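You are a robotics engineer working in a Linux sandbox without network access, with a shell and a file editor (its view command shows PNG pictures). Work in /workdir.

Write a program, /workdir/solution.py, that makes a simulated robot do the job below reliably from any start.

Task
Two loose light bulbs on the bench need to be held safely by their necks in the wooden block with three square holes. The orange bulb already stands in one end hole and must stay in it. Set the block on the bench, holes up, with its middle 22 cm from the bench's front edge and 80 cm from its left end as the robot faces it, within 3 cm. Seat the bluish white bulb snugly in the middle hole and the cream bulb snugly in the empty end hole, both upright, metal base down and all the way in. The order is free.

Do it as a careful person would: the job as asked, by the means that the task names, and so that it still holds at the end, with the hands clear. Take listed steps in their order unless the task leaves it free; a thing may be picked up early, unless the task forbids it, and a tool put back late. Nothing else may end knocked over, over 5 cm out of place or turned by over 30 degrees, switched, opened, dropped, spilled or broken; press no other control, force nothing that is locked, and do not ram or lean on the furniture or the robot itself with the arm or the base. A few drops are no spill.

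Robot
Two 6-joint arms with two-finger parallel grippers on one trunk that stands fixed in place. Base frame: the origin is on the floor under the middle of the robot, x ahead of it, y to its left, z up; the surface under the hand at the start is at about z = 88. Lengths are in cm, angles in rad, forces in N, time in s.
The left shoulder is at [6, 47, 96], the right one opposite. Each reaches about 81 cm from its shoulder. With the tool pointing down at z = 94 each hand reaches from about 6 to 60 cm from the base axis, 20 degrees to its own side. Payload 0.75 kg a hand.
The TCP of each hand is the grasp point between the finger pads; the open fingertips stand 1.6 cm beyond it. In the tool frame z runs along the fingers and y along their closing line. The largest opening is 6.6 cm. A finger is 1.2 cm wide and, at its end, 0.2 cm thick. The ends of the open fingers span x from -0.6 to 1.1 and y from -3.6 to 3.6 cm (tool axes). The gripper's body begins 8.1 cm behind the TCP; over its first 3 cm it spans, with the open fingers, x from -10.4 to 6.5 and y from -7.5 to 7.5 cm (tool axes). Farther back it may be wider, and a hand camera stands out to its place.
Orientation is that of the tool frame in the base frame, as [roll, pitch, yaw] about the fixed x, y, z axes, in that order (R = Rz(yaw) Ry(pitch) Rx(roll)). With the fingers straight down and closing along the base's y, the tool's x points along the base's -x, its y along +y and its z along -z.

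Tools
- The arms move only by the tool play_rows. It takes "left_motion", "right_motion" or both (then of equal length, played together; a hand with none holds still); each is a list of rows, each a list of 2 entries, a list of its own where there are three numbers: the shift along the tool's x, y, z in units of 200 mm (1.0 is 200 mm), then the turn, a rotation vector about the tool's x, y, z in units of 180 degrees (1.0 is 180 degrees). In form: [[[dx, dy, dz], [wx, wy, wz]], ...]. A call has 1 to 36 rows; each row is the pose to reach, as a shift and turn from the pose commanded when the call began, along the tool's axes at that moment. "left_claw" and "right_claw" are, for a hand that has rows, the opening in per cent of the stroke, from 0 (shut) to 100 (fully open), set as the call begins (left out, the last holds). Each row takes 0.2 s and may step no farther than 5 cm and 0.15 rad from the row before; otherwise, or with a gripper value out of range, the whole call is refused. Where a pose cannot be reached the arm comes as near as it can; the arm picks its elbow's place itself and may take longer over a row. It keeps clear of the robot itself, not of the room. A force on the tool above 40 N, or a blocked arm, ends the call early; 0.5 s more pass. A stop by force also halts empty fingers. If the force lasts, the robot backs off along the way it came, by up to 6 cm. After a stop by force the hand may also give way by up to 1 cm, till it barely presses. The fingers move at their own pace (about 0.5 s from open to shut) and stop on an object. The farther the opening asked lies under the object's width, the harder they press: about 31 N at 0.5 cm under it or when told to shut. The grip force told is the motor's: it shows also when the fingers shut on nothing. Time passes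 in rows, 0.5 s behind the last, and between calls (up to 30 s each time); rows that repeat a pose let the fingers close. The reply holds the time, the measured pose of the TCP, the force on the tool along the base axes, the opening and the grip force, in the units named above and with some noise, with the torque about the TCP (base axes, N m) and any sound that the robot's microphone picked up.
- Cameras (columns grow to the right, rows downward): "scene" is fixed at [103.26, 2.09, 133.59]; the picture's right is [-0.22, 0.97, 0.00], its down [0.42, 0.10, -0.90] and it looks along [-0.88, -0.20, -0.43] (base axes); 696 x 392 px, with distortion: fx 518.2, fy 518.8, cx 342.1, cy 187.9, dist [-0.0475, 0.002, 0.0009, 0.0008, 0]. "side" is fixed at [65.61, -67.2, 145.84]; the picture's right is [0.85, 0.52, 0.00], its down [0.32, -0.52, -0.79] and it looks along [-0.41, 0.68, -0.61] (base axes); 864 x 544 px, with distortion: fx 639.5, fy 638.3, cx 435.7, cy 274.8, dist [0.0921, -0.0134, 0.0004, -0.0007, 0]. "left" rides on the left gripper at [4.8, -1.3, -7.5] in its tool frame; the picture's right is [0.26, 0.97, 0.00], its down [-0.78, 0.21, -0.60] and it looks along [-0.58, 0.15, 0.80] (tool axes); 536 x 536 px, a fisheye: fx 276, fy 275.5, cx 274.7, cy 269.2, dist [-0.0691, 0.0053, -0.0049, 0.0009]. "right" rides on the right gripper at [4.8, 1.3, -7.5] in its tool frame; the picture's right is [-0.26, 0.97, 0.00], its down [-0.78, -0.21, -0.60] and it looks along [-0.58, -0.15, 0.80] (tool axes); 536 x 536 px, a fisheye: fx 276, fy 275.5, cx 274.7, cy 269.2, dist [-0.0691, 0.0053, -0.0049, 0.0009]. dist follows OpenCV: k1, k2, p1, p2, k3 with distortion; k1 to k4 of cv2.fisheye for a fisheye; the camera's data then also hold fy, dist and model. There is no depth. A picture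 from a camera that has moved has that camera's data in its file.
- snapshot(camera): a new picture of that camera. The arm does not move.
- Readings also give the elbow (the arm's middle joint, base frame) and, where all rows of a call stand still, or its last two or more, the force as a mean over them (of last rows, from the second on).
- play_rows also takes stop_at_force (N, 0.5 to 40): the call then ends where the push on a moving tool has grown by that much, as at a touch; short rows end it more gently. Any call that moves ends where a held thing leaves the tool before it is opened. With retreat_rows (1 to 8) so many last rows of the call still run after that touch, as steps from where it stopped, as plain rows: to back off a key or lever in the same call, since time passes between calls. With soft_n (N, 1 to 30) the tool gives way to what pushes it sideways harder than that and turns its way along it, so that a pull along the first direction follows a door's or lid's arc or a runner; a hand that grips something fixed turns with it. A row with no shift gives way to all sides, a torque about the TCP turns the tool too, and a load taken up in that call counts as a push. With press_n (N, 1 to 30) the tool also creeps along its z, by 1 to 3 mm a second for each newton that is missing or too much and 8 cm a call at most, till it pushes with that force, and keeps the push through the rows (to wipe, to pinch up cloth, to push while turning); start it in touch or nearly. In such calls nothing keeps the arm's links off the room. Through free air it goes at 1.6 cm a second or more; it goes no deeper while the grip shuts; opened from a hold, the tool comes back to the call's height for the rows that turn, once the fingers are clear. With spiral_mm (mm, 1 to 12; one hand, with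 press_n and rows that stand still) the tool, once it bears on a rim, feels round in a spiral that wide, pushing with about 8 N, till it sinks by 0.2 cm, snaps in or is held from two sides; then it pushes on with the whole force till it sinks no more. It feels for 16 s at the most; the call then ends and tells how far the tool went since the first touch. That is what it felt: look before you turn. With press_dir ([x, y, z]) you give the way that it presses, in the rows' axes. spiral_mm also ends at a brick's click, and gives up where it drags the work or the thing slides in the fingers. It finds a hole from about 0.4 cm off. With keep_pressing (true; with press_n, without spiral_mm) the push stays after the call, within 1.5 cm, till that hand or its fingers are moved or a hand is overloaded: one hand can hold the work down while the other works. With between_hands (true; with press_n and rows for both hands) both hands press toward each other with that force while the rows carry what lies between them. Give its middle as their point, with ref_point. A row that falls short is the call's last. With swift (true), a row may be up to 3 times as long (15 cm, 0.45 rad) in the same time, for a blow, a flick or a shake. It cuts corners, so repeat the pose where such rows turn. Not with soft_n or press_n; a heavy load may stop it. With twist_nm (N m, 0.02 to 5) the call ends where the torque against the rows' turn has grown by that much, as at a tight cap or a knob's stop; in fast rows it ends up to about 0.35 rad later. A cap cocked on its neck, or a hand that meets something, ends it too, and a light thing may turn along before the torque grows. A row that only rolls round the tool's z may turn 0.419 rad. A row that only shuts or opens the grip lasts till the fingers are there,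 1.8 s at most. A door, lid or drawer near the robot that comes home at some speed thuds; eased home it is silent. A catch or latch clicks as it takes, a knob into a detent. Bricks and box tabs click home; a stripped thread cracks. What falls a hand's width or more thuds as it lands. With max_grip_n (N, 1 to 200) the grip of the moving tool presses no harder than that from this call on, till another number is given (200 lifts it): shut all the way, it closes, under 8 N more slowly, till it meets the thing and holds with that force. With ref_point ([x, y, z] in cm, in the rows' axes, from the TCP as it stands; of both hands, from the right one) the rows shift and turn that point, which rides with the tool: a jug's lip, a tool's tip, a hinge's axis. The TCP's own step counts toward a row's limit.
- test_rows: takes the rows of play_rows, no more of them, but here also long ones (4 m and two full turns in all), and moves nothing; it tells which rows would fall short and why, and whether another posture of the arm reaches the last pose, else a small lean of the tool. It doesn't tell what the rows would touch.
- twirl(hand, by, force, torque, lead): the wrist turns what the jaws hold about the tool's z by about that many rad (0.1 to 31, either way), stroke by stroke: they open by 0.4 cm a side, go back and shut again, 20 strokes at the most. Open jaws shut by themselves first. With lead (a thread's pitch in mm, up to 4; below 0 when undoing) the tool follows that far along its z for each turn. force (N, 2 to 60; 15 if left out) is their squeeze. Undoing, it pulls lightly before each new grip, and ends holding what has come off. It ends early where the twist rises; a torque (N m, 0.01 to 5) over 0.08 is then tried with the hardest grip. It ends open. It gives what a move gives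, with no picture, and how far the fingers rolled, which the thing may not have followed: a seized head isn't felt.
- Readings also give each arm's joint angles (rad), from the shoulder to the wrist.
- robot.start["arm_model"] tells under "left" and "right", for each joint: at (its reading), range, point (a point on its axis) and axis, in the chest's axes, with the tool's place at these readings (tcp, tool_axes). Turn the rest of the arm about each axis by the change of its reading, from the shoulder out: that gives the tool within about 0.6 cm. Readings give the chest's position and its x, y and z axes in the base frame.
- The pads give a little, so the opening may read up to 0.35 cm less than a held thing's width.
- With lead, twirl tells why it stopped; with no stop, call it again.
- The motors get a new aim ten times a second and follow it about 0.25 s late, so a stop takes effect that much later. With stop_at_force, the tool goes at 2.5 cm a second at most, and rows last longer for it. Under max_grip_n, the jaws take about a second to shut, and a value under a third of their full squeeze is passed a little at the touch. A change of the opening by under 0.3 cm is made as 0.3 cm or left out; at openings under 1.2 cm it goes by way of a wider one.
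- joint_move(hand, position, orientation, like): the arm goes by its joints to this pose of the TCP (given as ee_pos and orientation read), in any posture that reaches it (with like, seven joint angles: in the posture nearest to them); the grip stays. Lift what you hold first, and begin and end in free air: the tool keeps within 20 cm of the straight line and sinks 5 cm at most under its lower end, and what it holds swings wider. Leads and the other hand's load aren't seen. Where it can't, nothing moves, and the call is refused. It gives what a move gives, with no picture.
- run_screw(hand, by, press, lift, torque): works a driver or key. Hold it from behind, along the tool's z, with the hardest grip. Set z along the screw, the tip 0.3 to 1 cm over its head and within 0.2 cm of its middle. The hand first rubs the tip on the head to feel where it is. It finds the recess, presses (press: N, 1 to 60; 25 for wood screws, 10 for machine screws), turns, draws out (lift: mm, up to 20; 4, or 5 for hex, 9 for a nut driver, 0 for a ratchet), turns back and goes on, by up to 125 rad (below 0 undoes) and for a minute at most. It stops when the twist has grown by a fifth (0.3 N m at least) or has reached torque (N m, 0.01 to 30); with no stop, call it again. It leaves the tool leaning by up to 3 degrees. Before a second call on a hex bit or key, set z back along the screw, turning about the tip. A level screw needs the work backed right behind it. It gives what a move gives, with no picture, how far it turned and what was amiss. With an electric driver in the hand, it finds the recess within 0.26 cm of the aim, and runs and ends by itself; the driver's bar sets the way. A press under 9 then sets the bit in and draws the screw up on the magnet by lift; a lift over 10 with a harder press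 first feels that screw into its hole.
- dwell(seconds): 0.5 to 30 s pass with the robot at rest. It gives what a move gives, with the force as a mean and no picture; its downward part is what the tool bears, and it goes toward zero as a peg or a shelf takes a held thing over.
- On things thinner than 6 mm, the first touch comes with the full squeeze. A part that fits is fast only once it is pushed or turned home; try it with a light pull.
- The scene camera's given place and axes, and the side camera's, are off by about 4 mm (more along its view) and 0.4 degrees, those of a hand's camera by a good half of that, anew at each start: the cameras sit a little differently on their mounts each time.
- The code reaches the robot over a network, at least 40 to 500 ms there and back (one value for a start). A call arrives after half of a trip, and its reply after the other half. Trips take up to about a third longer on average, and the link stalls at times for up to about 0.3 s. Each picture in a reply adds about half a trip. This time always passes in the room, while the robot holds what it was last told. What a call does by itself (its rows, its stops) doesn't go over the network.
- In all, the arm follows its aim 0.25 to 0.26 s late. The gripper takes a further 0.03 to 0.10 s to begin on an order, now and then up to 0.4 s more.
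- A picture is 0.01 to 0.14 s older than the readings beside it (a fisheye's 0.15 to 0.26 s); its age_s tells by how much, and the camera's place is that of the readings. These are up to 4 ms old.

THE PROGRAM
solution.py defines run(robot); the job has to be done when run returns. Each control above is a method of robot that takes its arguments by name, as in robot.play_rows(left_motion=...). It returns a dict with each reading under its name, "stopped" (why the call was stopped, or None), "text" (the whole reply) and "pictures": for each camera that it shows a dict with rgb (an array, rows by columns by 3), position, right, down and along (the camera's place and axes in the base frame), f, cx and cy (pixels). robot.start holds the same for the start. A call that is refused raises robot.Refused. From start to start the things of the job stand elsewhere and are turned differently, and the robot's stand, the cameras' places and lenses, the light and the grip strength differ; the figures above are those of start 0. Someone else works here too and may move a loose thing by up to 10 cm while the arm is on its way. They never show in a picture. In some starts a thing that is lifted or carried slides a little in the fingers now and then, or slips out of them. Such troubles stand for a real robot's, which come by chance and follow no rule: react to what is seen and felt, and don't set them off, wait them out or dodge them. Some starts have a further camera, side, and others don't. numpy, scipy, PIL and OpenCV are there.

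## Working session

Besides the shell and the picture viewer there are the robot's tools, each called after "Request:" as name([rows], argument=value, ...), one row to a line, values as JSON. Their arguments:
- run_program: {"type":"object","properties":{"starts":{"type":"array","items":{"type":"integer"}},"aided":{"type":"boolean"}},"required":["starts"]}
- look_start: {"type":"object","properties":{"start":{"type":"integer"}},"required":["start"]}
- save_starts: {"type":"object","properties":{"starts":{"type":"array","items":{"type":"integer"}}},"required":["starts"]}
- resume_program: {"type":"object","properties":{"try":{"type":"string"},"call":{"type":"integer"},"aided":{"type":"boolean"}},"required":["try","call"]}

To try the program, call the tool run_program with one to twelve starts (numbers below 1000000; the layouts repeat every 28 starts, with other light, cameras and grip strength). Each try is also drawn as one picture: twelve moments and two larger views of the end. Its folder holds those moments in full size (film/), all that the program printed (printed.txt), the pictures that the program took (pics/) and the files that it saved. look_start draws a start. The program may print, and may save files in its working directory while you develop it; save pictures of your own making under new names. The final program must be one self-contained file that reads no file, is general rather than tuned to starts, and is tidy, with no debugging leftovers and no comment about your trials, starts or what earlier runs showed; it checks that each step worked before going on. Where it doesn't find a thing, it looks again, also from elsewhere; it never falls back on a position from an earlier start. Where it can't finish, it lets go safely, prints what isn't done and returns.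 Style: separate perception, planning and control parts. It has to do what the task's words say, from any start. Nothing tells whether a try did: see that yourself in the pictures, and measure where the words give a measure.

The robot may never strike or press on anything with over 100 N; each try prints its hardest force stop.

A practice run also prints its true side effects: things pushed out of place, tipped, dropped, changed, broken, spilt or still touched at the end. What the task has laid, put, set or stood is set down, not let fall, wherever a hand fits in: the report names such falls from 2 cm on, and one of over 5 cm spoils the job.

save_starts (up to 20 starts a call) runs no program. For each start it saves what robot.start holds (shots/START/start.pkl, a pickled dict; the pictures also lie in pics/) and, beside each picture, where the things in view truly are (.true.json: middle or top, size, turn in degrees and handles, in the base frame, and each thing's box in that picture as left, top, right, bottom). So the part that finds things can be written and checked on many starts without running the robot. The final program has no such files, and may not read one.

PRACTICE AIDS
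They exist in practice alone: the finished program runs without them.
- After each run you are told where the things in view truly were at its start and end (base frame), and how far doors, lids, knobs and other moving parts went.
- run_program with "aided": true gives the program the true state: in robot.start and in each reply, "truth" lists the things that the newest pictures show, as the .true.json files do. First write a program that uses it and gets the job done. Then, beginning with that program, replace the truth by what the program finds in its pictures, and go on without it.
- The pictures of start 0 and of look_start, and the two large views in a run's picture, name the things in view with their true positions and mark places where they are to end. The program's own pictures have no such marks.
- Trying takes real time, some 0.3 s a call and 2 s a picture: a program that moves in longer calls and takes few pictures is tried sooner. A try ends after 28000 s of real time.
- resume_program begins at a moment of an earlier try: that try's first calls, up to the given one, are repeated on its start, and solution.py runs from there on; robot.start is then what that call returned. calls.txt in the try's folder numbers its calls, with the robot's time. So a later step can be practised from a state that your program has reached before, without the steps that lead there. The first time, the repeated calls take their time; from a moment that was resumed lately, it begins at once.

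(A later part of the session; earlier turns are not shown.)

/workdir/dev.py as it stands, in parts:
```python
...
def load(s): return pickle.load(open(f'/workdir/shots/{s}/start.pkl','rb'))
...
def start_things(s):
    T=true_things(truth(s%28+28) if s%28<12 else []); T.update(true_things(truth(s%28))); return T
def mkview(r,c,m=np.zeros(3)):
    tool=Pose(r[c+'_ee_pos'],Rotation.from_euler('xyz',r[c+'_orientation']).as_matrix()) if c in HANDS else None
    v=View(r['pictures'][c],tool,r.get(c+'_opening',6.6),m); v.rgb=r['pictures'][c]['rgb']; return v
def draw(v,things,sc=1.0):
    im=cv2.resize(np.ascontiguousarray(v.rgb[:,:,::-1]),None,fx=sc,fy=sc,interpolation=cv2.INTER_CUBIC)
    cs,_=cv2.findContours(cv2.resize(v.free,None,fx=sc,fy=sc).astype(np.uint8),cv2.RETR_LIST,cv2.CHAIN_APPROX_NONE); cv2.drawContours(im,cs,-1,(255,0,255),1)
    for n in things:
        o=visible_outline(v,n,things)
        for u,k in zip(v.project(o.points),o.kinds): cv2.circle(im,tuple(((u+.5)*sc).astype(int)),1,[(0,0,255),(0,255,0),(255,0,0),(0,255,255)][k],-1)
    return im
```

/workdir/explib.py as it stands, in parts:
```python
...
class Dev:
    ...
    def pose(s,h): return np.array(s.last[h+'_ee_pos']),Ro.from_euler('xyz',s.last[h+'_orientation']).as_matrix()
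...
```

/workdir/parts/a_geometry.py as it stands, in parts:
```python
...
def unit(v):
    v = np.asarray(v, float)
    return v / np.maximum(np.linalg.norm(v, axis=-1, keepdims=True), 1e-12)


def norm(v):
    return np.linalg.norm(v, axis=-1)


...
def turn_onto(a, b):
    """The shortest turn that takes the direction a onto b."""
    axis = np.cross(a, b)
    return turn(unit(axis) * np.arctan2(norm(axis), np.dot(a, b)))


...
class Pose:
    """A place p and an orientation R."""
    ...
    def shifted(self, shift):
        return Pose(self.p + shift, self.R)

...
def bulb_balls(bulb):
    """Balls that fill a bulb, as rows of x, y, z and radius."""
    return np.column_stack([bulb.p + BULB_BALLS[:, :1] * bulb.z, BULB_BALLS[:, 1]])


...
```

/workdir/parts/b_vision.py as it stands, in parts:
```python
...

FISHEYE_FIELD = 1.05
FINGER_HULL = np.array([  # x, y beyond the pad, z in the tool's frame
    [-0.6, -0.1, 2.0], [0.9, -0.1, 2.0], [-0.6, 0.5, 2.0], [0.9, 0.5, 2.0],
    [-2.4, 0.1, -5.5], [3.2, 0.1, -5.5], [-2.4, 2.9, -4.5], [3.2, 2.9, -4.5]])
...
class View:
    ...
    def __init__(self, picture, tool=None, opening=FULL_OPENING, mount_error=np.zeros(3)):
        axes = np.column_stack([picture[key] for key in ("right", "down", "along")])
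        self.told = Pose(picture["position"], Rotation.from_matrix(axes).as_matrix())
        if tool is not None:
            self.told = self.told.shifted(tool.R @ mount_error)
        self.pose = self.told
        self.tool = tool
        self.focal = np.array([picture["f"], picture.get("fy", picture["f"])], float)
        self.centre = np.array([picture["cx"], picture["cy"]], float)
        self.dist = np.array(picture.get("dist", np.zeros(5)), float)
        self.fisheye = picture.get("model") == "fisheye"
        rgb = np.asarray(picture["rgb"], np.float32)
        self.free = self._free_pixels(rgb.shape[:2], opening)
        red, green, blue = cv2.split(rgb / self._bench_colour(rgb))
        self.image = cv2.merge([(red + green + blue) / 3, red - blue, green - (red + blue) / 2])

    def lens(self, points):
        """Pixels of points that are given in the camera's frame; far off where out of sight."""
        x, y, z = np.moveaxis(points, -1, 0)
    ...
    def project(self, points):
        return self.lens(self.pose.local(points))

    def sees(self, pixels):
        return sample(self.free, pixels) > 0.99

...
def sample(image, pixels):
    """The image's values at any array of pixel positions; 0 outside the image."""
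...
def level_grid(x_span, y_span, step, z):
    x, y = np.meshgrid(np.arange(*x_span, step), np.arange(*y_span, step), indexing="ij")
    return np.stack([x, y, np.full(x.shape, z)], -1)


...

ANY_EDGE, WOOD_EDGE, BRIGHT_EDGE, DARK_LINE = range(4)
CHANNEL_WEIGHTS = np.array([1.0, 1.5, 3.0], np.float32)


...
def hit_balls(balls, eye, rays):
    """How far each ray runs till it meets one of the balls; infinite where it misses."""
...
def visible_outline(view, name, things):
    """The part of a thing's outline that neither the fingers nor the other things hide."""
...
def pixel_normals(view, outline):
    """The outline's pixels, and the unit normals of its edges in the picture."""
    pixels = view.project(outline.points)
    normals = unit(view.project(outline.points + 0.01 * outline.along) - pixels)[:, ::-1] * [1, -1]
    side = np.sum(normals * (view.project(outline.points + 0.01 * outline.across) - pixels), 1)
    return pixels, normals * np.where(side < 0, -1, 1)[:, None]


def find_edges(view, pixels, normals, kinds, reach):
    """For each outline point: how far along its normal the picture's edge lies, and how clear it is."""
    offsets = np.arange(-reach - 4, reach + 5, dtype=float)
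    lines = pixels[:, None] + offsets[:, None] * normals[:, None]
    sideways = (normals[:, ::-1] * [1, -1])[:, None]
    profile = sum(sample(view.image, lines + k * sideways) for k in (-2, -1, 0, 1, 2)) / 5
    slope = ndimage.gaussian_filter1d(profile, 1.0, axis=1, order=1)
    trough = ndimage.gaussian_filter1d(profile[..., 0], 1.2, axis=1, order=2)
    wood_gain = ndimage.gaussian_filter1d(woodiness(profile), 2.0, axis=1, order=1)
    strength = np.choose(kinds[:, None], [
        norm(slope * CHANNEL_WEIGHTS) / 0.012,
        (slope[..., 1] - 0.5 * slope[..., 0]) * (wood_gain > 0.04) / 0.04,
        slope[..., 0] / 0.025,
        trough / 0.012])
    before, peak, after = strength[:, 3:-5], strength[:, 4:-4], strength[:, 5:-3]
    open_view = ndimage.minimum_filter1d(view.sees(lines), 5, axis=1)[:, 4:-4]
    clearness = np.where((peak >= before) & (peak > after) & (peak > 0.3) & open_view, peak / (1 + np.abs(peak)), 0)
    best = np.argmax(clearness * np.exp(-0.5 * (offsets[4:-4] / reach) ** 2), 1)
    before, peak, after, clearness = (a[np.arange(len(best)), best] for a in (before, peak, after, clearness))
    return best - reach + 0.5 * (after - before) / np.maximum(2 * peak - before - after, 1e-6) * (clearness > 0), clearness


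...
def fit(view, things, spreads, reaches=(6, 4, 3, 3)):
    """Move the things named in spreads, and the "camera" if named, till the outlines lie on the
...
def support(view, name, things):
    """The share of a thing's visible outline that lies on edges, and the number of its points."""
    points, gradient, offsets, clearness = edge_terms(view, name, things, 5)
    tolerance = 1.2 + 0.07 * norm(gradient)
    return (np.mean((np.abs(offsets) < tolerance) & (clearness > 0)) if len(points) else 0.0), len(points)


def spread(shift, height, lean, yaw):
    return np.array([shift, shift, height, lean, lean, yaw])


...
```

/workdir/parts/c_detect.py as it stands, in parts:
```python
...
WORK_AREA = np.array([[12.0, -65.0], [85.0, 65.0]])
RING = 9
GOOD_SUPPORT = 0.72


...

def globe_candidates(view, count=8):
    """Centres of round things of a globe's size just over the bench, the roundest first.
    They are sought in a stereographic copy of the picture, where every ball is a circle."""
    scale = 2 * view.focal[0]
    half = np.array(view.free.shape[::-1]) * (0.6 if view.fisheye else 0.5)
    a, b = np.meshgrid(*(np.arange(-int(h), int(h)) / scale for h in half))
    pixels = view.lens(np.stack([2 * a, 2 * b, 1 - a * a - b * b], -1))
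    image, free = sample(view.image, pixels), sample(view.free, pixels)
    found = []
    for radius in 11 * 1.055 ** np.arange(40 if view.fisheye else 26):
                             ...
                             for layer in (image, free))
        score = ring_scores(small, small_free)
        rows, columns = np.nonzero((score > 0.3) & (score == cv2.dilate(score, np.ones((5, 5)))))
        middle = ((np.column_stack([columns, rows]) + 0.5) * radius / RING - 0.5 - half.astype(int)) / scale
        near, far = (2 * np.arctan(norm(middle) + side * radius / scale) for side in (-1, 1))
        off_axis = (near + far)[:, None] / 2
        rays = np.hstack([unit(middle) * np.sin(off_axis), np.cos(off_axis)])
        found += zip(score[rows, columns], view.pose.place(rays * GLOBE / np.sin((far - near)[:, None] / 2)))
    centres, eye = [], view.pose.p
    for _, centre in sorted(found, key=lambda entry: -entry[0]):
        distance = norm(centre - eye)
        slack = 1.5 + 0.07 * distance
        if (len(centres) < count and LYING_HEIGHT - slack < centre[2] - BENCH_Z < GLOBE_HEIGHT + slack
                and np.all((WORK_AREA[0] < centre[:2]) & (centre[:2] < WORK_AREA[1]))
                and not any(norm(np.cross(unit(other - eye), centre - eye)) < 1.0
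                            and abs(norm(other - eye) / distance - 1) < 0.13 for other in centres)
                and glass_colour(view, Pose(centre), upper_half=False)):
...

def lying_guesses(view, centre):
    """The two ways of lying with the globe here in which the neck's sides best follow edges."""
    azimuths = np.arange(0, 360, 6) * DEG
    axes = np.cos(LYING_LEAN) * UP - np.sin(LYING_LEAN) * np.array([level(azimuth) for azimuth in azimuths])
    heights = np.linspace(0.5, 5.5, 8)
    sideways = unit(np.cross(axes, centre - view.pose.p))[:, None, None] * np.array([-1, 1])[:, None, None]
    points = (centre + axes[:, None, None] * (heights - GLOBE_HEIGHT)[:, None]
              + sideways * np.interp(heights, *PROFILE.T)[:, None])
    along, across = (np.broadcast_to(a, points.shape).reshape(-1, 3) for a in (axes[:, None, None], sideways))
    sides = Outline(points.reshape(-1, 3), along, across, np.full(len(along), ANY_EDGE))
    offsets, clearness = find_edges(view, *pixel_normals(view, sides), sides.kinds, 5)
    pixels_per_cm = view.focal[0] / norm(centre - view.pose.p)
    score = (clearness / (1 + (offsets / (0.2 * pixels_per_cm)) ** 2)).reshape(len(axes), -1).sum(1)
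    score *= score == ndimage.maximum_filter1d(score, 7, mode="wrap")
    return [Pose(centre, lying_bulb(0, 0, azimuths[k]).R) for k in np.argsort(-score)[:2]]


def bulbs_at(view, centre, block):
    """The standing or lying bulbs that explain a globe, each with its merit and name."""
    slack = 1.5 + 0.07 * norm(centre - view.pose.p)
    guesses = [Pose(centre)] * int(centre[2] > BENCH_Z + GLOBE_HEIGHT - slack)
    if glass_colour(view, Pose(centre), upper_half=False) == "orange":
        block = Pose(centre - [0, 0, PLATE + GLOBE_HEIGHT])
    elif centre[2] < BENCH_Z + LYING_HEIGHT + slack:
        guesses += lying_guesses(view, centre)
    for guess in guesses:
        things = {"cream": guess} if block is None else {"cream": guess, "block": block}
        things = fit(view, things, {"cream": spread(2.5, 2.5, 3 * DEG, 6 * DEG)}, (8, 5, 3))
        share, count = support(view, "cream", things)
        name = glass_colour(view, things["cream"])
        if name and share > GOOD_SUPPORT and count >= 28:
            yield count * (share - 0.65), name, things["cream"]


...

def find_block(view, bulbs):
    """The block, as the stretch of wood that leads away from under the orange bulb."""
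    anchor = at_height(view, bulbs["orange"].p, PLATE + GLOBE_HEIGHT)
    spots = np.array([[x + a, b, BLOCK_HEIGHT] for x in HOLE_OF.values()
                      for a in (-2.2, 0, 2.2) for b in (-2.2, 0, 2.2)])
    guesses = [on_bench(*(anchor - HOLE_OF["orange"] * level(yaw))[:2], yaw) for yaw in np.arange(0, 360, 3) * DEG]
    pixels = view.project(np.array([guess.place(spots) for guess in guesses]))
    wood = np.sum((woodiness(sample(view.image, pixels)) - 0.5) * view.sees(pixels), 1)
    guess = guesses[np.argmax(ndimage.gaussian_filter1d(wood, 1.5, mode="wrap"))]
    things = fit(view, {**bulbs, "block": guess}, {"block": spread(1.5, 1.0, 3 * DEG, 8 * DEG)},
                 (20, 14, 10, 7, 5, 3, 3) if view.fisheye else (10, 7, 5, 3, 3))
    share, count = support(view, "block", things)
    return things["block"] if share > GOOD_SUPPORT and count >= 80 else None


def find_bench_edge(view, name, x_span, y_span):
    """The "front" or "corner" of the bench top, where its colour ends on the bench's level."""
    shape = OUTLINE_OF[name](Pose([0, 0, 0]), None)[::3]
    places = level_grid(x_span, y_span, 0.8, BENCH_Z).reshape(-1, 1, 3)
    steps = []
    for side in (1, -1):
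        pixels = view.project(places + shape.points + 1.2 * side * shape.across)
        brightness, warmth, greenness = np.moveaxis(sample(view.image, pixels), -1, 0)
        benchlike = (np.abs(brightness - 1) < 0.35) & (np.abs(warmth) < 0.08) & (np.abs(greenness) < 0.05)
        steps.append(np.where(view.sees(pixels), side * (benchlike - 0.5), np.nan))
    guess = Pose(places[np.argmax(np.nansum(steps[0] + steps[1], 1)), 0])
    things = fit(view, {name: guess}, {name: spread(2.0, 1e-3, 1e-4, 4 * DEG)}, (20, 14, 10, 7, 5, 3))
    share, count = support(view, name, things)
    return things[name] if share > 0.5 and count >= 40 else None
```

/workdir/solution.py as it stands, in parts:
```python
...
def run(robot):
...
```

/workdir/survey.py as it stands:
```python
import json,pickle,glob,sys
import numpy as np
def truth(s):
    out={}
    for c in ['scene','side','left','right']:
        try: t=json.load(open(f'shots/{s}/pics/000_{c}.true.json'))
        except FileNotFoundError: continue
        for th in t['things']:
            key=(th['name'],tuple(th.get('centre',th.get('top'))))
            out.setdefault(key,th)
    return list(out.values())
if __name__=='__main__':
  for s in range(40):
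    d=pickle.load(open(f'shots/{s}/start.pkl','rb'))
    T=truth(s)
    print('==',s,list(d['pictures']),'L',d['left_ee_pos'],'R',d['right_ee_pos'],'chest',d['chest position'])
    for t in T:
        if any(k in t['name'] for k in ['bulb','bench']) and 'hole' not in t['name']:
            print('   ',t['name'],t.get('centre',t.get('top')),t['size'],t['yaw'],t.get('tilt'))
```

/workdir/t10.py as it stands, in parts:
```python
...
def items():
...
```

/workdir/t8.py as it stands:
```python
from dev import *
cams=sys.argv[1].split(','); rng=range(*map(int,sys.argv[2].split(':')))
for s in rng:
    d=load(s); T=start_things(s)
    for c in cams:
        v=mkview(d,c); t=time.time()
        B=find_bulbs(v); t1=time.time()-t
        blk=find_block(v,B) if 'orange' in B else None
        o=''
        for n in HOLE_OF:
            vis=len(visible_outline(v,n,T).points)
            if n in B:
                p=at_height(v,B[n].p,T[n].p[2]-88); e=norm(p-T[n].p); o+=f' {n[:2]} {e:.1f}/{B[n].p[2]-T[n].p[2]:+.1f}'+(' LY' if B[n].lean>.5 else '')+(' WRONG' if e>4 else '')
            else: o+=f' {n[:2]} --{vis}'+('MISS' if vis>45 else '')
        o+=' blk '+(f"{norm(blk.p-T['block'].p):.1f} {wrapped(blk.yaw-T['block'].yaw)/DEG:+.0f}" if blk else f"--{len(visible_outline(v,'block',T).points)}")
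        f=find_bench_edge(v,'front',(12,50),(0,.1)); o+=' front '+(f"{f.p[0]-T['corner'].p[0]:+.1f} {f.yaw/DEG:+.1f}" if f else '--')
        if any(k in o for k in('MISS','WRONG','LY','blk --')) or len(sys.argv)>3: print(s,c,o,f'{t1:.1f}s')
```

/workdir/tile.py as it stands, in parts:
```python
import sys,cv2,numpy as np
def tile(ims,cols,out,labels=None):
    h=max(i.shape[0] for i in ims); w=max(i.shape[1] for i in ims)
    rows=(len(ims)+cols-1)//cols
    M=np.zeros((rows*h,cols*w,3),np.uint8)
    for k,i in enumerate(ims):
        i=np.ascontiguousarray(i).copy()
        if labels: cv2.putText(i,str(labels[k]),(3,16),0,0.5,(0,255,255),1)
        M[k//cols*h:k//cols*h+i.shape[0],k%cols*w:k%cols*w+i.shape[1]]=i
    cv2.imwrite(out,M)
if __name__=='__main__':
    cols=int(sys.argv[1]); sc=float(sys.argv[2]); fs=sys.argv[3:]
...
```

```bash
cd /workdir && cat > t11.py <<'E'
from dev import *
import functools
C=pickle.load(open('tmp/cand0.pkl','rb'))+pickle.load(open('tmp/cand1.pkl','rb'))
@functools.lru_cache(1)
def log(f): return pickle.load(open(f,'rb'))
@functools.lru_cache(1)
def getv(key,c): return mkview(load(key[0]) if len(key)==2 else log(key[0])[key[1]][1],c)
def feats(v,b,name):
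    th={'cream':b}
    if name=='orange': th['block']=Pose(b.p-[0,0,8.35])
    o=visible_outline(v,'cream',th); px,n=pixel_normals(v,o); off,cl=find_edges(v,px,n,o.kinds,5)
    sc=v.focal[0]/norm(b.p-v.pose.p); on=(np.abs(off)<0.7+0.07*sc)&(cl>0)
    e=px+off[:,None]*n; t=n[:,::-1]*[1,-1]
    def D(d,p): return norm(sum(sample(v.image,e+d+k*p)-sample(v.image,e-d+k*p) for k in(-1,0,1))*CHANNEL_WEIGHTS)
    ori=(D(1.5*n,t)>2*D(1.5*t,n))|(o.kinds==DARK_LINE)
    # interior
    ray=unit(b.p-v.pose.p); side=unit(np.cross(b.z,ray)); res=[]
    def strip(hs):
        r=np.interp(hs,*PROFILE.T); a=np.linspace(-.7,.7,7); face=unit(np.cross(side,b.z)); face=face*np.sign(-face@ray)
        P=b.p+np.outer(hs-GLOBE_HEIGHT,b.z)[:,None]+r[:,None,None]*(np.sin(a)[:,None]*side+np.cos(a)[:,None]*face)
        rays=unit(P-v.pose.p).reshape(-1,3); ok=hit_balls(bulb_balls(b)[:1]-[0,0,0,.15],v.pose.p,rays)>norm(P-v.pose.p).ravel()
        q=v.project(P.reshape(-1,3)); return sample(v.image,q[ok&v.sees(q)])
    neck=strip(np.linspace(3.2,5.2,5)); base=strip(np.linspace(.6,2.2,4))
    disc=level_grid((-.8,.81),(-.8,.81),.1,0).reshape(-1,3); disc=disc[norm(disc)<.8]
    skin=(disc+np.outer(np.sqrt(1-norm(disc)**2),UP))@turn_onto(UP,-ray).T; skin=skin[skin@b.z>-.4]
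    q=v.project(b.p+GLOBE*skin); ok=v.sees(q); c=sample(v.image,q[ok]); A=np.column_stack([skin[ok],skin[ok]**2,skin[ok]*np.roll(skin[ok],1,1)])
    r=c-A@np.linalg.lstsq(A,c,rcond=None)[0]
    m=np.median(c,0)
    f=dict(d=norm(b.p-v.pose.p),n=len(px),sup=on.mean(),ori=(on&ori).mean(),rough=np.percentile(np.abs(r[:,0]),85)/m[0],br=m[0],warm=m[1]/m[0],green=m[2]/m[0])
    f.update(nb=np.median(neck[:,0]) if len(neck)>8 else np.nan,nw=np.median(neck[:,1]/neck[:,0]) if len(neck)>8 else np.nan,bb=np.median(base[:,0])/np.median(neck[:,0]) if len(base)>8 and len(neck)>8 else np.nan)
    return f
R=[]
for key,c,rank,m,name,n,good,p,Rm in C:
    R.append(dict(key=key,c=c,rank=rank,name=name,true=n,good=good,p=p,R=Rm,**feats(getv(key,c),Pose(p,Rm),name)))
pickle.dump(R,open('tmp/feat.pkl','wb'))
np.set_printoptions(precision=3,suppress=True,linewidth=150)
for kind in (('scene','side'),HANDS):
  for g in (True,False):
    S=[r for r in R if r['c'] in kind and r['good']==g]; print(kind,g,len(S))
    for k in 'rank d n sup ori rough br nb nw bb'.split(): print('  ',k,np.nanpercentile([r[k] for r in S],[0,2,10,50,90,98,100]))
for n in HOLE_OF:
    S=[r for r in R if r['good'] and r['true']==n]
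    for k in('warm','green'): print(n,k,np.percentile([r[k] for r in S],[0,2,10,50,90,98,100]))
E
python3 t11.py
```

```text
('scene', 'side') True 330
   rank [0. 0. 0. 2. 7. 9. 9.]
   d [ 59.61   61.685  66.845  84.942 116.994 142.334 164.384]
   n [53. 69. 71. 90. 92. 93. 96.]
   sup [0.457 0.653 0.736 0.905 0.989 1.    1.   ]
   ori [0.4   0.504 0.597 0.825 0.946 0.978 1.   ]
   rough [0.011 0.011 0.013 0.017 0.04  0.048 0.066]
   br [0.735 0.765 0.811 1.051 1.117 1.142 1.169]
   nb [0.322 0.7   0.755 0.845 0.893 0.906 0.943]
   nw [0.024 0.05  0.057 0.086 0.197 0.215 0.254]
   bb [0.454 0.566 0.639 0.697 0.875 0.986 1.493]
('scene', 'side') False 254
   rank [0. 0. 1. 2. 6. 9. 9.]
   d [ 54.743  63.609  76.48  106.25  146.814 183.189 195.091]
   n [39.   48.   71.6  90.   94.   95.94 96.  ]
   sup [0.396 0.495 0.573 0.663 0.778 0.877 0.935]
   ori [0.258 0.327 0.405 0.533 0.702 0.824 0.867]
   rough [0.008 0.01  0.012 0.015 0.047 0.324 0.572]
   br [0.363 0.482 0.907 1.117 1.183 1.207 1.224]
   nb [0.111 0.281 0.413 0.951 1.031 1.081 1.195]
   nw [-0.009 -0.005 -0.002  0.048  0.148  0.54   0.797]
   bb [0.13  0.144 0.46  0.879 1.026 1.284 2.82 ]
('left', 'right') True 191
   rank [0.  0.  0.  1.  6.  8.2 9. ]
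   d [11.571 13.887 16.459 28.226 39.275 44.158 53.661]
   n [32. 35. 42. 76. 93. 97. 98.]
   sup [0.558 0.645 0.717 0.929 1.    1.    1.   ]
   ori [0.282 0.373 0.553 0.835 1.    1.    1.   ]
   rough [0.009 0.01  0.013 0.023 0.05  0.073 0.276]
   br [0.637 0.71  0.765 1.008 1.123 1.149 1.167]
   nb [0.453 0.631 0.698 0.766 0.838 0.9   1.1  ]
   nw [-0.002  0.002  0.053  0.091  0.192  0.26   0.891]
   bb [0.225 0.321 0.557 0.703 0.85  1.009 1.231]
('left', 'right') False 314
   rank [0. 0. 1. 4. 9. 9. 9.]
   d [10.351 11.639 19.229 47.507 70.409 80.856 93.977]
   n [28. 29. 34. 79. 92. 95. 98.]
   sup [0.4   0.508 0.557 0.649 0.743 0.801 0.828]
   ori [0.193 0.227 0.297 0.414 0.577 0.643 0.705]
   rough [0.005 0.009 0.013 0.037 0.254 0.353 0.464]
   br [0.372 0.402 0.49  0.806 1.141 1.189 1.243]
   nb [0.28  0.302 0.408 0.732 1.064 1.163 1.18 ]
   nw [-0.122 -0.039 -0.009  0.065  0.347  0.844  0.956]
   bb [0.15  0.329 0.661 0.948 1.255 1.629 2.759]
cream warm [0.095 0.105 0.114 0.124 0.15  0.194 0.26 ]
cream green [-0.006 -0.004 -0.004 -0.001  0.004  0.015  0.026]
bluish warm [-0.005 -0.004 -0.002  0.003  0.008  0.017  0.032]
bluish green [-0.019 -0.018 -0.017 -0.016 -0.014 -0.01  -0.009]
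orange warm [0.482 0.64  0.671 0.708 0.767 0.787 0.88 ]
orange green [-0.002  0.047  0.055  0.063  0.068  0.07   0.076]
```

```bash
cd /workdir && cat > t12.py <<'E'
import pickle,numpy as np,collections
R=pickle.load(open('tmp/feat.pkl','rb'))
def col(r):
    w,g=r['warm'],r['green']
    if abs(w)<.05 and -.035<g<-.006: return 'bluish'
    if .06<w<.3 and abs(g)<.025: return 'cream'
    if w>.45 and .02<g<.11: return 'orange'
def ok(r,th): return col(r) and r['br']>.55 and r['rough']<.08 and r['ori']>th and not r['bb']>.97 and (r['d']<50 or r['c'] in('scene','side'))
for th in(.5,.6,.65,.7):
    G=collections.defaultdict(list)
    for r in R: G[(r['key'],r['c'])].append(r)
    tp=fn=0; fp=[]
    for k,S in G.items():
        for n in('cream','bluish','orange'):
            c=[r for r in S if ok(r,th) and col(r)==n]; have=any(r['good'] and r['true']==n for r in S)
            if c:
                b=max(c,key=lambda r:r['n']*(r['ori']-.5))
                if b['good'] and b['true']==n: tp+=1
                else: fp.append(b)
            elif have: fn+=1
    print(th,tp,fn,len(fp))
    if th==.6:
        for b in fp: print('  ',b['key'],b['name'],b['true'],b['p'].round(0),round(b['R'][2,2],2),{k:round(float(b[k]),2) for k in 'd n ori rough nb nw bb'.split()})
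E
python3 t12.py
```

```text
0.5 350 14 10
0.6 328 37 8
   (14, 'scene') bluish bluish [ 58.   1. 101.] 1.0 {'d': 114.42, 'n': 89.0, 'ori': 0.69, 'rough': 0.02, 'nb': 0.86, 'nw': 0.07, 'bb': 0.7}
   (28, 'scene') orange orange [ 46. -12.  93.] 1.0 {'d': 123.92, 'n': 69.0, 'ori': 0.64, 'rough': 0.04, 'nb': 0.76, 'nw': 0.17, 'bb': 0.68}
   (38, 'side') orange orange [50. -7. 92.] 1.0 {'d': 154.29, 'n': 73.0, 'ori': 0.6, 'rough': 0.03, 'nb': 0.74, 'nw': 0.18, 'bb': 0.69}
   ('runs/008_start20/log.pkl', 36, 'snap left near') orange orange [54. -1. 96.] 1.0 {'d': 31.05, 'n': 37.0, 'ori': 0.68, 'rough': 0.03, 'nb': 0.72, 'nw': 0.09, 'bb': 0.95}
   (3, 'scene') bluish bluish [31. 40. 92.] 0.21 {'d': 124.51, 'n': 48.0, 'ori': 0.6, 'rough': 0.02, 'nb': nan, 'nw': nan, 'bb': nan}
   (21, 'side') cream cream [33. -8. 90.] 1.0 {'d': 162.05, 'n': 92.0, 'ori': 0.86, 'rough': 0.02, 'nb': 0.88, 'nw': 0.06, 'bb': 0.61}
   (21, 'side') bluish bluish [29. 24. 86.] 0.18 {'d': 182.95, 'n': 90.0, 'ori': 0.77, 'rough': 0.01, 'nb': 0.93, 'nw': -0.0, 'bb': 0.83}
   ('runs/008_start23/log.pkl', 60, 'snap scene end') cream cream [ 45. -21.  95.] 0.21 {'d': 73.2, 'n': 48.0, 'ori': 0.69, 'rough': 0.01, 'nb': nan, 'nw': nan, 'bb': nan}
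0.65 309 56 6
0.7 277 89 3
```

```bash
cd /workdir && python3 - <<'E'
s=open('parts/b_vision.py').read()
s=s.replace('''    profile = sum(sample(view.image, lines + k * sideways) for k in (-2, -1, 0, 1, 2)) / 5
    slope = ndimage.gaussian_filter1d(profile, 1.0, axis=1, order=1)
''','''    band = np.array([sample(view.image, lines + k * sideways) for k in (-2, -1, 0, 1, 2)])
    profile = band.mean(0)
    slope = ndimage.gaussian_filter1d(profile, 1.0, axis=1, order=1)
    side_slope = ndimage.gaussian_filter1d((band[3:].sum(0) - band[:2].sum(0)) / 6, 1.0, axis=1)
    parallel = norm(side_slope * CHANNEL_WEIGHTS) < 0.45 * norm(slope * CHANNEL_WEIGHTS) + 0.004
''')
s=s.replace('''    open_view = ndimage.minimum_filter1d(view.sees(lines), 5, axis=1)[:, 4:-4]
    clearness = np.where((peak >= before) & (peak > after) & (peak > 0.3) & open_view, peak / (1 + np.abs(peak)), 0)
''','''    usable = ndimage.minimum_filter1d(view.sees(lines), 5, axis=1) & (parallel | (kinds[:, None] == DARK_LINE))
    is_edge = (peak >= before) & (peak > after) & (peak > 0.3) & usable[:, 4:-4]
    clearness = np.where(is_edge, peak / (1 + np.abs(peak)), 0)
''')
s=s.replace("tolerance = 1.2 + 0.07 * norm(gradient)","tolerance = 0.9 + 0.07 * norm(gradient)")
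open('parts/b_vision.py','w').write(s)

s=open('parts/c_detect.py').read()
s=s.replace("GOOD_SUPPORT = 0.72\n","""GOOD_SUPPORT = 0.6
HAND_SIGHT = 50.0
GLASS = {  # the least and the most warmth and greenness
    "bluish": np.array([[-0.06, -0.04], [0.05, -0.006]]),
    "cream": np.array([[0.06, -0.025], [0.3, 0.03]]),
    "orange": np.array([[0.42, 0.015], [1.1, 0.12]])}
""")
old=s[s.index("    centres, eye = [], view.pose.p"):s.index("def lying_guesses")]
new='''    globes, eye = [], view.pose.p
    for _, centre in sorted(found, key=lambda entry: -entry[0]):
        distance = norm(centre - eye)
        if (LYING_HEIGHT - height_slack(view, centre) < centre[2] - BENCH_Z < GLOBE_HEIGHT + height_slack(view, centre)
                and np.all((WORK_AREA[0] < centre[:2]) & (centre[:2] < WORK_AREA[1]))
                and (distance < HAND_SIGHT or not view.fisheye)
                and not any(norm(np.cross(unit(other - eye), centre - eye)) < 0.8
                            and abs(norm(other - eye) / distance - 1) < 0.13 for _, other in globes)):
            name = glass_colour(view, Pose(centre))
            if name and sum(name == other for other, _ in globes) < count:
                globes.append((name, centre))
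    return globes


def height_slack(view, centre):
    return 2.0 + 0.12 * (view.pose.p[2] - centre[2])


def glass_colour(view, bulb):
    """The name of the bulb's colour; None where its upper part is no smooth glass of such a colour."""
    disc = level_grid((-0.78, 0.79), (-0.78, 0.79), 0.13, 0).reshape(-1, 3)
    disc = disc[norm(disc) < 0.78]
    skin = (disc + np.outer(np.sqrt(1 - norm(disc) ** 2), UP)) @ turn_onto(UP, unit(view.pose.p - bulb.p)).T
    pixels = view.project(bulb.p + GLOBE * skin)
    shown = view.sees(pixels) & (skin @ bulb.z > -0.4)
    if shown.sum() < 20:
        return None
    skin, colours = skin[shown], sample(view.image, pixels[shown])
    shading = np.hstack([skin, skin ** 2, skin * np.roll(skin, 1, 1)])
    roughness = np.abs(colours[:, 0] - shading @ np.linalg.lstsq(shading, colours[:, 0], rcond=None)[0])
    brightness, *tint = np.median(colours, 0) + 1e-6
    if brightness < 0.55 or np.percentile(roughness, 85) > 0.09 * brightness:
        return None
    return next((name for name, (low, high) in GLASS.items()
                 if np.all((low * brightness < tint) & (tint < high * brightness))), None)


def at_height(view, point, height):
    """The point moved along its line of sight to this height over the bench."""
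    eye = view.pose.p
    return eye + (point - eye) * np.clip((BENCH_Z + height - eye[2]) / (point[2] - eye[2] - 1e-9), 0.8, 1.25)


'''
s=s.replace(old,new).replace("def globe_candidates(view, count=8)","def globe_candidates(view, count=4)")
s=s.replace('"""Centres of round things of a globe\'s size just over the bench, the roundest first.','"""Names and centres of round things of a globe\'s size and colour just over the bench.')
old=s[s.index("def bulbs_at"):s.index("def find_block")]
new='''def bulbs_at(view, name, centre, block):
    """The standing or lying bulbs that explain a globe, each with its merit."""
    def near(height):
        return abs(centre[2] - BENCH_Z - height) < height_slack(view, centre)

    def start(height):
        return centre if view.fisheye else at_height(view, centre, height)

    guesses = [Pose(start(GLOBE_HEIGHT))] if near(GLOBE_HEIGHT) else []
    if name == "orange":
        block = Pose(start(GLOBE_HEIGHT) - [0, 0, PLATE + GLOBE_HEIGHT])
    elif near(LYING_HEIGHT):
        guesses += lying_guesses(view, start(LYING_HEIGHT))
    for guess in guesses:
        things = {name: guess} if block is None else {name: guess, "block": block}
        things = fit(view, things, {name: spread(2.0, 1.5 if view.fisheye else 0.5, 3 * DEG, 6 * DEG)}, (8, 5, 3, 3))
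        share, count = support(view, name, things)
        if share > GOOD_SUPPORT and count >= (55 if guess.lean else 28) and glass_colour(view, things[name]) == name:
            yield count * (share - 0.5), name, things[name]


def find_bulbs(view, block=None):
    """The bulbs in the picture, by name."""
    found = [entry for name, centre in globe_candidates(view) for entry in bulbs_at(view, name, centre, block)]
    return {name: bulb for _, name, bulb in sorted(found, key=lambda entry: entry[0])}


'''
s=s.replace(old,new).replace("return things[name] if share > 0.5 and count >= 40","return things[name] if share > 0.45 and count >= 40")
open('parts/c_detect.py','w').write(s)
s=open('t8.py').read()
s=s.replace("'LY','blk --')","'LY','blk --1','blk --2')").replace("' WRONG' if e>4","' WRONG' if e>5").replace("'MISS' if vis>45","'MISS' if vis>45 and (c not in HANDS or norm(T[n].p-v.pose.p)<45)").replace("if any(k in o for k in('MISS','WRONG','LY','blk --1','blk --2'))","if any(k in o for k in('MISS','WRONG','LY')) or ('orange' in B and blk is None and len(visible_outline(v,'block',T).points)>90)")
open('t8.py','w').write(s)
E
export OMP_NUM_THREADS=1; time (python3 t8.py scene,left 0:40 > tmp/o1 &  python3 t8.py side,right 0:40 > tmp/o2; wait); cat tmp/o1 tmp/o2
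```

```text
0 left  cr 39.9/-8.4 LY WRONG bl 1.6/+0.5 or 4.1/+1.3 blk --35 front +1.1 +6.6 4.0s
1 left  cr 54.5/-10.1 LY WRONG bl 1.2/-0.5 or 1.3/-3.6 blk --20 front +0.3 +2.6 3.5s
2 left  cr 44.7/-0.4 WRONG bl 1.3/-0.8 or 3.2/-0.1 blk --77 front -0.8 -3.3 3.5s
3 left  cr 44.8/-7.3 LY WRONG bl --0 or --0 blk --0 front -2.5 -3.6 3.4s
6 scene  cr 0.5/-0.1 bl 0.4/+0.1 or --72MISS blk --264 front -0.2 +0.2 3.6s
6 left  cr 47.8/-1.2 LY WRONG bl 3.2/+0.9 or --0 blk --0 front +1.4 -1.6 4.2s
7 left  cr 44.5/-3.8 WRONG bl 1.2/-0.5 or --0 blk --0 front -1.1 -2.2 3.2s
10 left  cr 45.9/-2.8 WRONG bl 2.4/-2.1 or 2.6/+0.8 blk --27 front +1.4 +3.5 2.7s
11 left  cr 33.7/-2.9 WRONG bl 1.1/-0.5 or --30 blk --38 front -1.2 -2.3 4.6s
12 left  cr 51.7/-3.3 LY WRONG bl 0.6/-0.3 or 1.5/-0.7 blk --114 front -0.2 +1.6 5.0s
15 left  cr 83.6/-2.0 WRONG bl --0 or --0 blk --0 front -- 4.0s
17 left  cr --63MISS bl 1.1/-0.4 or 2.0/+1.3 blk --59 front +0.4 +0.0 3.9s
19 left  cr 38.0/-10.2 LY WRONG bl 0.7/-0.1 or --0 blk --4 front +0.7 -1.4 3.8s
20 scene  cr 0.8/-0.1 bl 0.7/+0.1 or --71MISS blk --269 front +0.9 +0.3 2.7s
22 left  cr 54.1/-7.8 LY WRONG bl --79MISS or 0.9/-1.3 blk --70 front +0.3 +0.3 3.2s
26 left  cr 33.1/-4.4 LY WRONG bl 2.0/+0.6 or 3.9/+1.5 blk --49 front +1.8 +3.9 4.1s
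27 scene  cr 0.9/-0.1 bl 1.0/-0.1 or --72MISS blk --270 front -0.9 +0.3 3.0s
30 left  cr 33.4/-1.1 WRONG bl 0.7/-0.5 or 2.4/+0.1 blk --65 front -0.3 -3.0 4.0s
31 left  cr --49MISS bl --1 or --0 blk --0 front -1.9 -4.2 3.4s
33 left  cr 38.3/-3.7 LY WRONG bl 1.6/+0.0 or --0 blk --0 front -0.9 +0.6 5.5s
35 left  cr 32.8/-3.4 LY WRONG bl 0.9/-0.3 or --0 blk --0 front -0.7 -2.3 3.5s
37 left  cr --10 bl --50MISS or --14 blk --34 front -0.9 -0.5 2.6s
39 left  cr 31.4/-2.0 WRONG bl 1.0/-0.1 or 2.1/-3.6 blk --47 front -0.9 -2.6 3.3s
0 right  cr 0.4/+0.2 bl --50MISS or --0 blk --144 front +1.2 -1.6 3.4s
7 right  cr 2.2/-0.9 bl --0 or --76MISS blk --260 front -0.5 -1.8 3.6s
12 right  cr 1.5/-0.4 bl --48MISS or --0 blk --44 front +0.3 +4.1 2.8s
20 side  cr 0.2/-0.0 bl --50MISS or 0.2/-0.6 blk 0.7 -0 front +0.2 +0.1 4.5s
20 right  cr 1.0/+0.1 bl 49.7/-5.3 LY WRONG or --0 blk --139 front +1.1 -2.6 3.0s
22 right  cr 1.1/-0.3 bl --50MISS or --0 blk --181 front -0.3 +0.8 3.7s
26 side  cr --90MISS bl 0.7/-0.2 or 0.9/-0.5 blk 0.7 -0 front -- 4.3s
32 side  cr 0.6/-0.2 bl --93MISS or --75MISS blk --241 front -0.3 +0.1 3.9s
33 right  cr 0.8/-0.0 bl 65.7/-9.0 LY WRONG or --0 blk --143 front +0.9 -0.3 2.5s
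35 right  cr 20.7/-1.4 LY WRONG bl --0 or --0 blk --74 front -- 3.7s
37 right  cr 1.2/-0.0 bl --93MISS or --0 blk --161 front +0.1 -1.3 2.9s
real	5m12.948s
user	9m31.417s
sys	0m17.819s
```

```bash
cd /workdir && cat > t13.py <<'E'
from dev import *
ims=[];lab=[]
for s,c in ((0,'left'),(2,'left'),(11,'left'),(20,'right'),(37,'right'),(6,'scene')):
    d=load(s); T=start_things(s); v=mkview(d,c); B=find_bulbs(v)
    print(s,c,{n:(b.p.round(1),np.round(support(v,n,B),2)) for n,b in B.items()},[(n,p.round(0)) for n,p in globe_candidates(v)] if s in(37,6) else '', T['orange'].p,T['bluish'].p)
    ims.append(draw(v,B)[:536,:600]); lab.append(f'{s} {c}')
tile(ims,3,'tmp/a.png',lab)
E
python3 t13.py
```

```text
0 left {'cream': (array([22.1, 11.3, 87.4]), array([ 0.62, 91.  ])), 'orange': (array([53.8, -6.8, 97.6]), array([ 0.55, 82.  ])), 'bluish': (array([40.5,  0.2, 96.4]), array([ 0.9, 96. ]))}  [52.4  -9.2  96.35] [39.7  -0.8  95.85]
2 left {'cream': (array([23.6,  8.7, 95.5]), array([ 0.72, 53.  ])), 'orange': (array([54.7, -7.2, 96.2]), array([ 0.49, 71.  ])), 'bluish': (array([45.6,  2.9, 95.1]), array([ 0.94, 93.  ]))}  [57.5  -6.2  96.35] [45.9   3.5  95.85]
11 left {'cream': (array([20.6, -0.5, 92.9]), array([ 0.63, 54.  ])), 'bluish': (array([41.9, 16.7, 95.4]), array([ 0.92, 93.  ]))}  [59.8  -3.3  96.35] [42.2  17.4  95.85]
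20 right {'bluish': (array([ 15.6, -29.3,  90.6]), array([ 0.64, 94.  ])), 'cream': (array([ 42.5, -19.8,  95.9]), array([ 0.96, 92.  ]))}  [49.1   5.9  96.35] [45.5  15.2  95.85]
37 right {'cream': (array([ 26.9, -26.1,  95.8]), array([ 0.96, 48.  ]))} [('cream', array([ 27., -26.,  95.])), ('cream', array([ 28., -29.,  89.])), ('cream', array([ 27., -25.,  99.])), ('cream', array([ 27., -27., 100.])), ('bluish', array([37., 15., 90.]))] [41.8  -6.9  96.35] [31.6   5.9  95.85]
6 scene {'bluish': (array([52.6, 16.5, 95.9]), array([ 0.87, 89.  ])), 'cream': (array([ 44.1, -27. ,  95.8]), array([ 0.94, 90.  ]))} [('cream', array([ 38., -26.,  94.])), ('orange', array([ 43., -13.,  91.])), ('bluish', array([38., 27., 90.])), ('cream', array([ 54., -29., 100.])), ('cream', array([ 19., -22.,  87.])), ('bluish', array([59., 12., 98.])), ('cream', array([66., 28., 85.])), ('orange', array([25., -7., 83.]))] [ 56.4  -17.5   96.35] [52.6  16.3  95.85]
```

View /workdir/tmp/a.png

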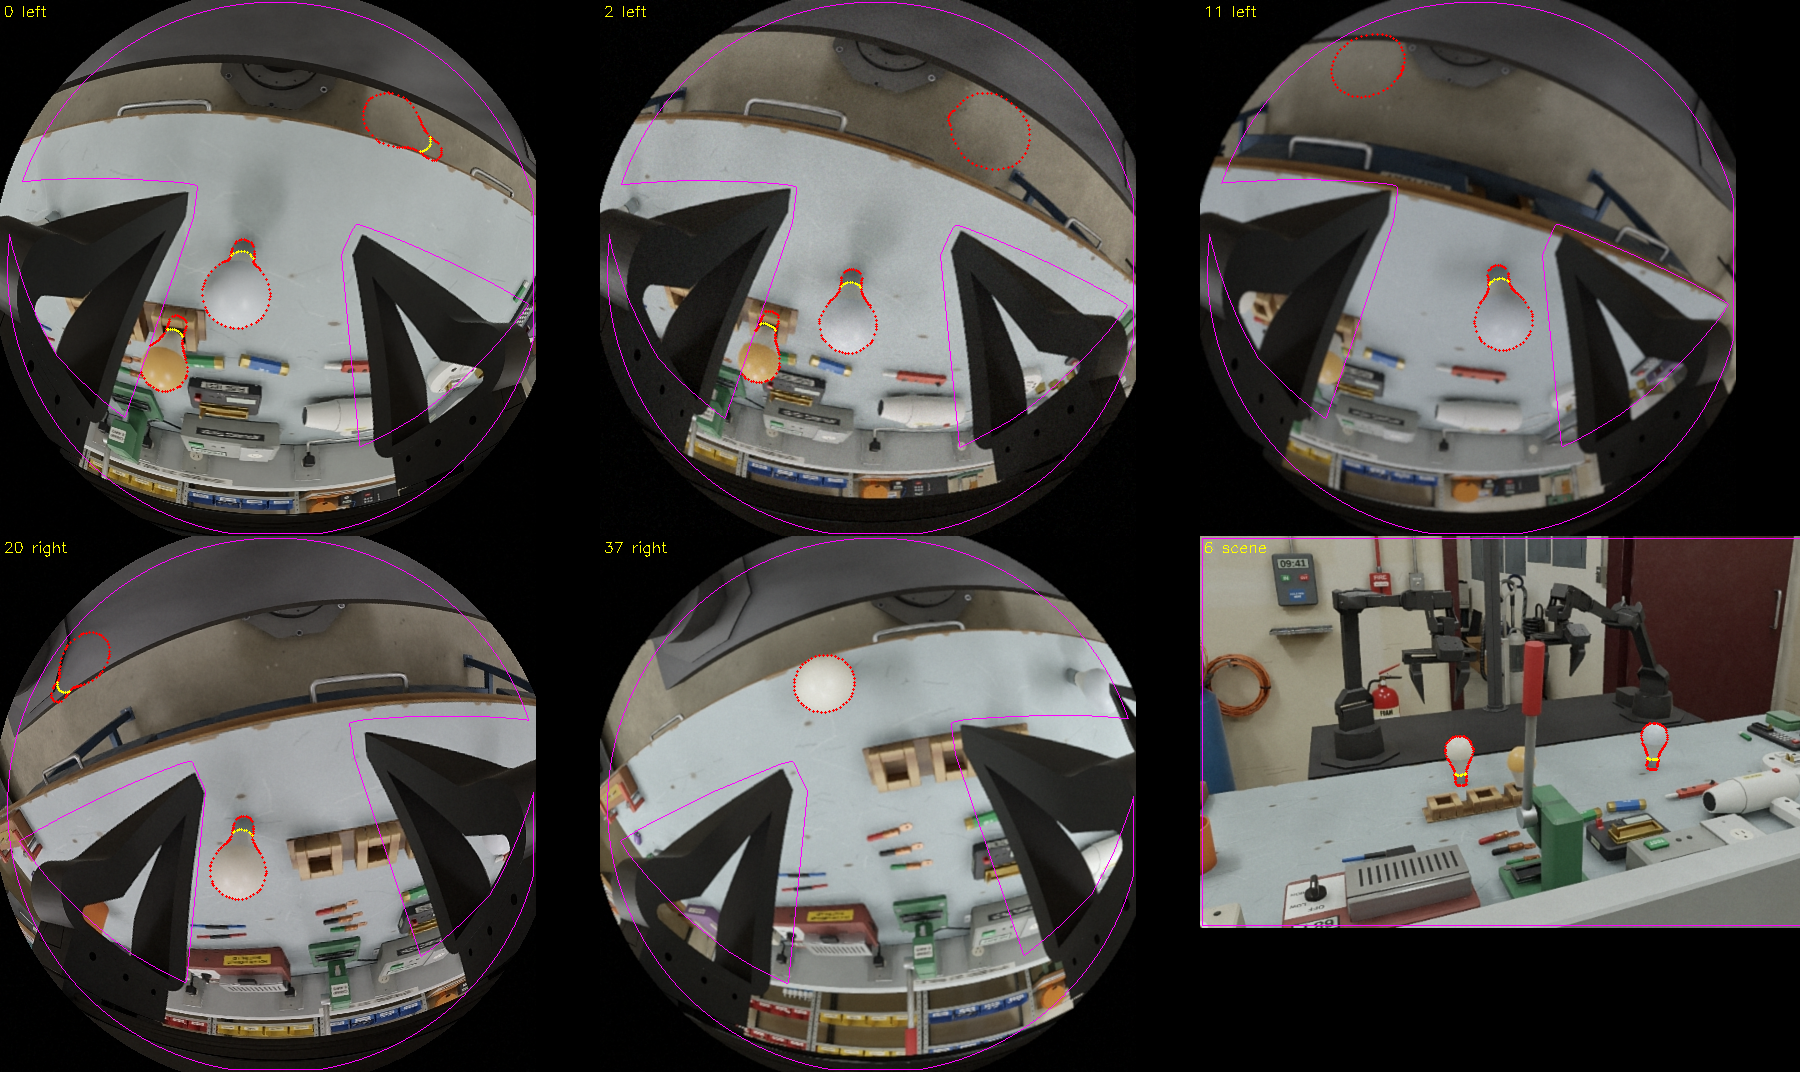

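```bash
cd /workdir && python3 - <<'E'
s=open('parts/b_vision.py').read()
s=s.replace('''green - (red + blue) / 2])
''','''green - (red + blue) / 2])
        slope = ndimage.gaussian_filter1d(cv2.blur(self.image, (1, 5))[::5], 1.0, axis=1, order=1)
        self.grain = np.percentile(norm(slope * CHANNEL_WEIGHTS)[self.free[::5] > 0], 35) + 0.0005
''')
s=s.replace("FISHEYE_FIELD = 1.05\n","FISHEYE_FIELD = 1.05\nCHANNEL_WEIGHTS = np.array([1.0, 1.5, 2.5], np.float32)\n").replace("range(4)\nCHANNEL_WEIGHTS = np.array([1.0, 1.5, 3.0], np.float32)\n","range(4)\n")
s=s.replace("        norm(slope * CHANNEL_WEIGHTS) / 0.012,","        (norm(slope * CHANNEL_WEIGHTS) - view.grain) / (3.5 * view.grain),")
s=s.replace("< 0.45 * norm(slope * CHANNEL_WEIGHTS) + 0.004","< 0.45 * norm(slope * CHANNEL_WEIGHTS) + view.grain")
open('parts/b_vision.py','w').write(s)
s=open('parts/c_detect.py').read()
s=s.replace("brightness < 0.55 or","brightness < 0.6 or")
open('parts/c_detect.py','w').write(s)
E
cat > t14.py <<'E'
from dev import *
rng=np.random.default_rng(0); np.set_printoptions(precision=3,suppress=True)
for cams in(('scene','side'),HANDS):
  tr=[];fa=[];g=[]
  for s in range(0,40):
    d=load(s); T=start_things(s); T.pop('corner')
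    for c in cams:
        v=mkview(d,c); g.append(v.grain)
        if c in HANDS: F=fit(v,T,{'camera':spread(1,1,3*DEG,3*DEG),**{n:spread(.05,.05,.001,.001) for n in T}},(24,20,16,12,8,6,4,3))
        else: F=fit(v,T,{'camera':spread(.5,.5,.5*DEG,.5*DEG),**{n:spread(.05,.05,.001,.001) for n in T}},(8,6,4,3))
        for n in('bluish','cream'):
            a,k=support(v,n,F)
            if k>45: tr.append(a)
            G={n:T[n].shifted([rng.uniform(-3,8),rng.choice([-8,8]),0])}
            G=fit(v,G,{n:spread(2,1,3*DEG,.1)},(8,5,3,3)); a,k=support(v,n,G)
            if k>45: fa.append(a)
  q=[0,5,10,25,50,75,90,95,100]; print(cams,'grain',np.percentile(g,[0,50,100])*100,'\n true',np.percentile(tr,q),'\n false',np.percentile(fa,q))
E
python3 t14.py
```

```text
('scene', 'side') grain [0.285 0.462 0.807] 
 true [0.688 0.827 0.849 0.889 0.922 0.944 0.966 0.978 1.   ] 
 false [0.011 0.04  0.06  0.098 0.15  0.2   0.244 0.29  0.4  ]
('left', 'right') grain [0.3   0.423 0.749] 
 true [0.671 0.802 0.827 0.876 0.905 0.957 1.    1.    1.   ] 
 false [0.018 0.039 0.062 0.079 0.115 0.212 0.304 0.402 0.5  ]
```

```bash
cd /workdir && export OMP_NUM_THREADS=1; time (python3 t8.py scene,left 0:40 > tmp/o1 &  python3 t8.py side,right 0:40 > tmp/o2; wait); cat tmp/o1 tmp/o2; cat > t15.py <<'E'
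from dev import *
import cProfile,pstats
v=mkview(load(3),'scene'); w=mkview(load(4),'left')
cProfile.run('find_bulbs(v);find_bulbs(w)','tmp/p'); pstats.Stats('tmp/p').sort_stats('tottime').print_stats(10)
E
python3 t15.py | cut -c1-130 | tail -16
```

```text
6 scene  cr 0.5/-0.1 bl 0.5/-0.2 or --72MISS blk --264 front -0.2 +0.2 3.0s
12 left  cr --18 bl 0.7/-0.1 or 1.5/-0.8 blk --114 front -0.2 +1.6 4.4s
17 left  cr --63MISS bl 1.1/-0.4 or 2.0/+1.3 blk --59 front +0.4 +0.0 4.6s
20 scene  cr 0.8/-0.1 bl 0.7/+0.1 or --71MISS blk --269 front +0.9 +0.3 4.2s
22 left  cr --18 bl --79MISS or 0.9/-1.3 blk --70 front +0.3 +0.3 4.5s
27 scene  cr 0.9/-0.1 bl 1.0/-0.1 or --72MISS blk --270 front -0.9 +0.3 4.0s
31 left  cr --49MISS bl --1 or --0 blk --0 front -1.9 -4.2 5.3s
37 left  cr --10 bl --50MISS or --14 blk --34 front -0.9 -0.5 5.0s
0 right  cr 0.4/+0.3 bl --50MISS or --0 blk --144 front +1.2 -1.6 4.3s
7 right  cr 2.2/-0.9 bl --0 or --76MISS blk --260 front -0.5 -1.8 4.1s
12 right  cr 1.5/-0.4 bl --48MISS or --0 blk --44 front +0.3 +4.1 2.3s
20 side  cr 0.2/-0.0 bl --50MISS or 0.2/-0.6 blk 0.7 -0 front +0.2 +0.1 4.3s
22 right  cr 1.1/-0.3 bl --50MISS or --0 blk --181 front -0.3 +0.8 3.3s
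26 side  cr --90MISS bl 0.7/-0.1 or 0.9/-0.5 blk 0.7 -0 front -- 6.5s
32 side  cr 0.6/-0.2 bl --93MISS or --75MISS blk --241 front -0.3 +0.1 5.9s
37 right  cr 1.2/+0.0 bl --93MISS or --0 blk --161 front +0.1 -1.3 3.6s
   Ordered by: internal time
   List reduced from 313 to 10 due to restriction <10>

   ncalls  tottime  percall  cumtime  percall filename:lineno(function)
      132    3.283    0.025    3.283    0.025 {filter2D}
    25376    0.532    0.000    0.532    0.000 {method 'reduce' of 'numpy.ufunc' objects}
     1279    0.283    0.000    0.438    0.000 <string>:212(lens)
      132    0.262    0.002    0.262    0.002 {resize}
       66    0.242    0.004    4.143    0.063 <string>:551(ring_scores)
     2087    0.115    0.000    0.115    0.000 {remap}
      475    0.111    0.000    1.037    0.002 <string>:602(glass_colour)


real	6m22.926s
user	11m43.947s
sys	0m14.080s
```

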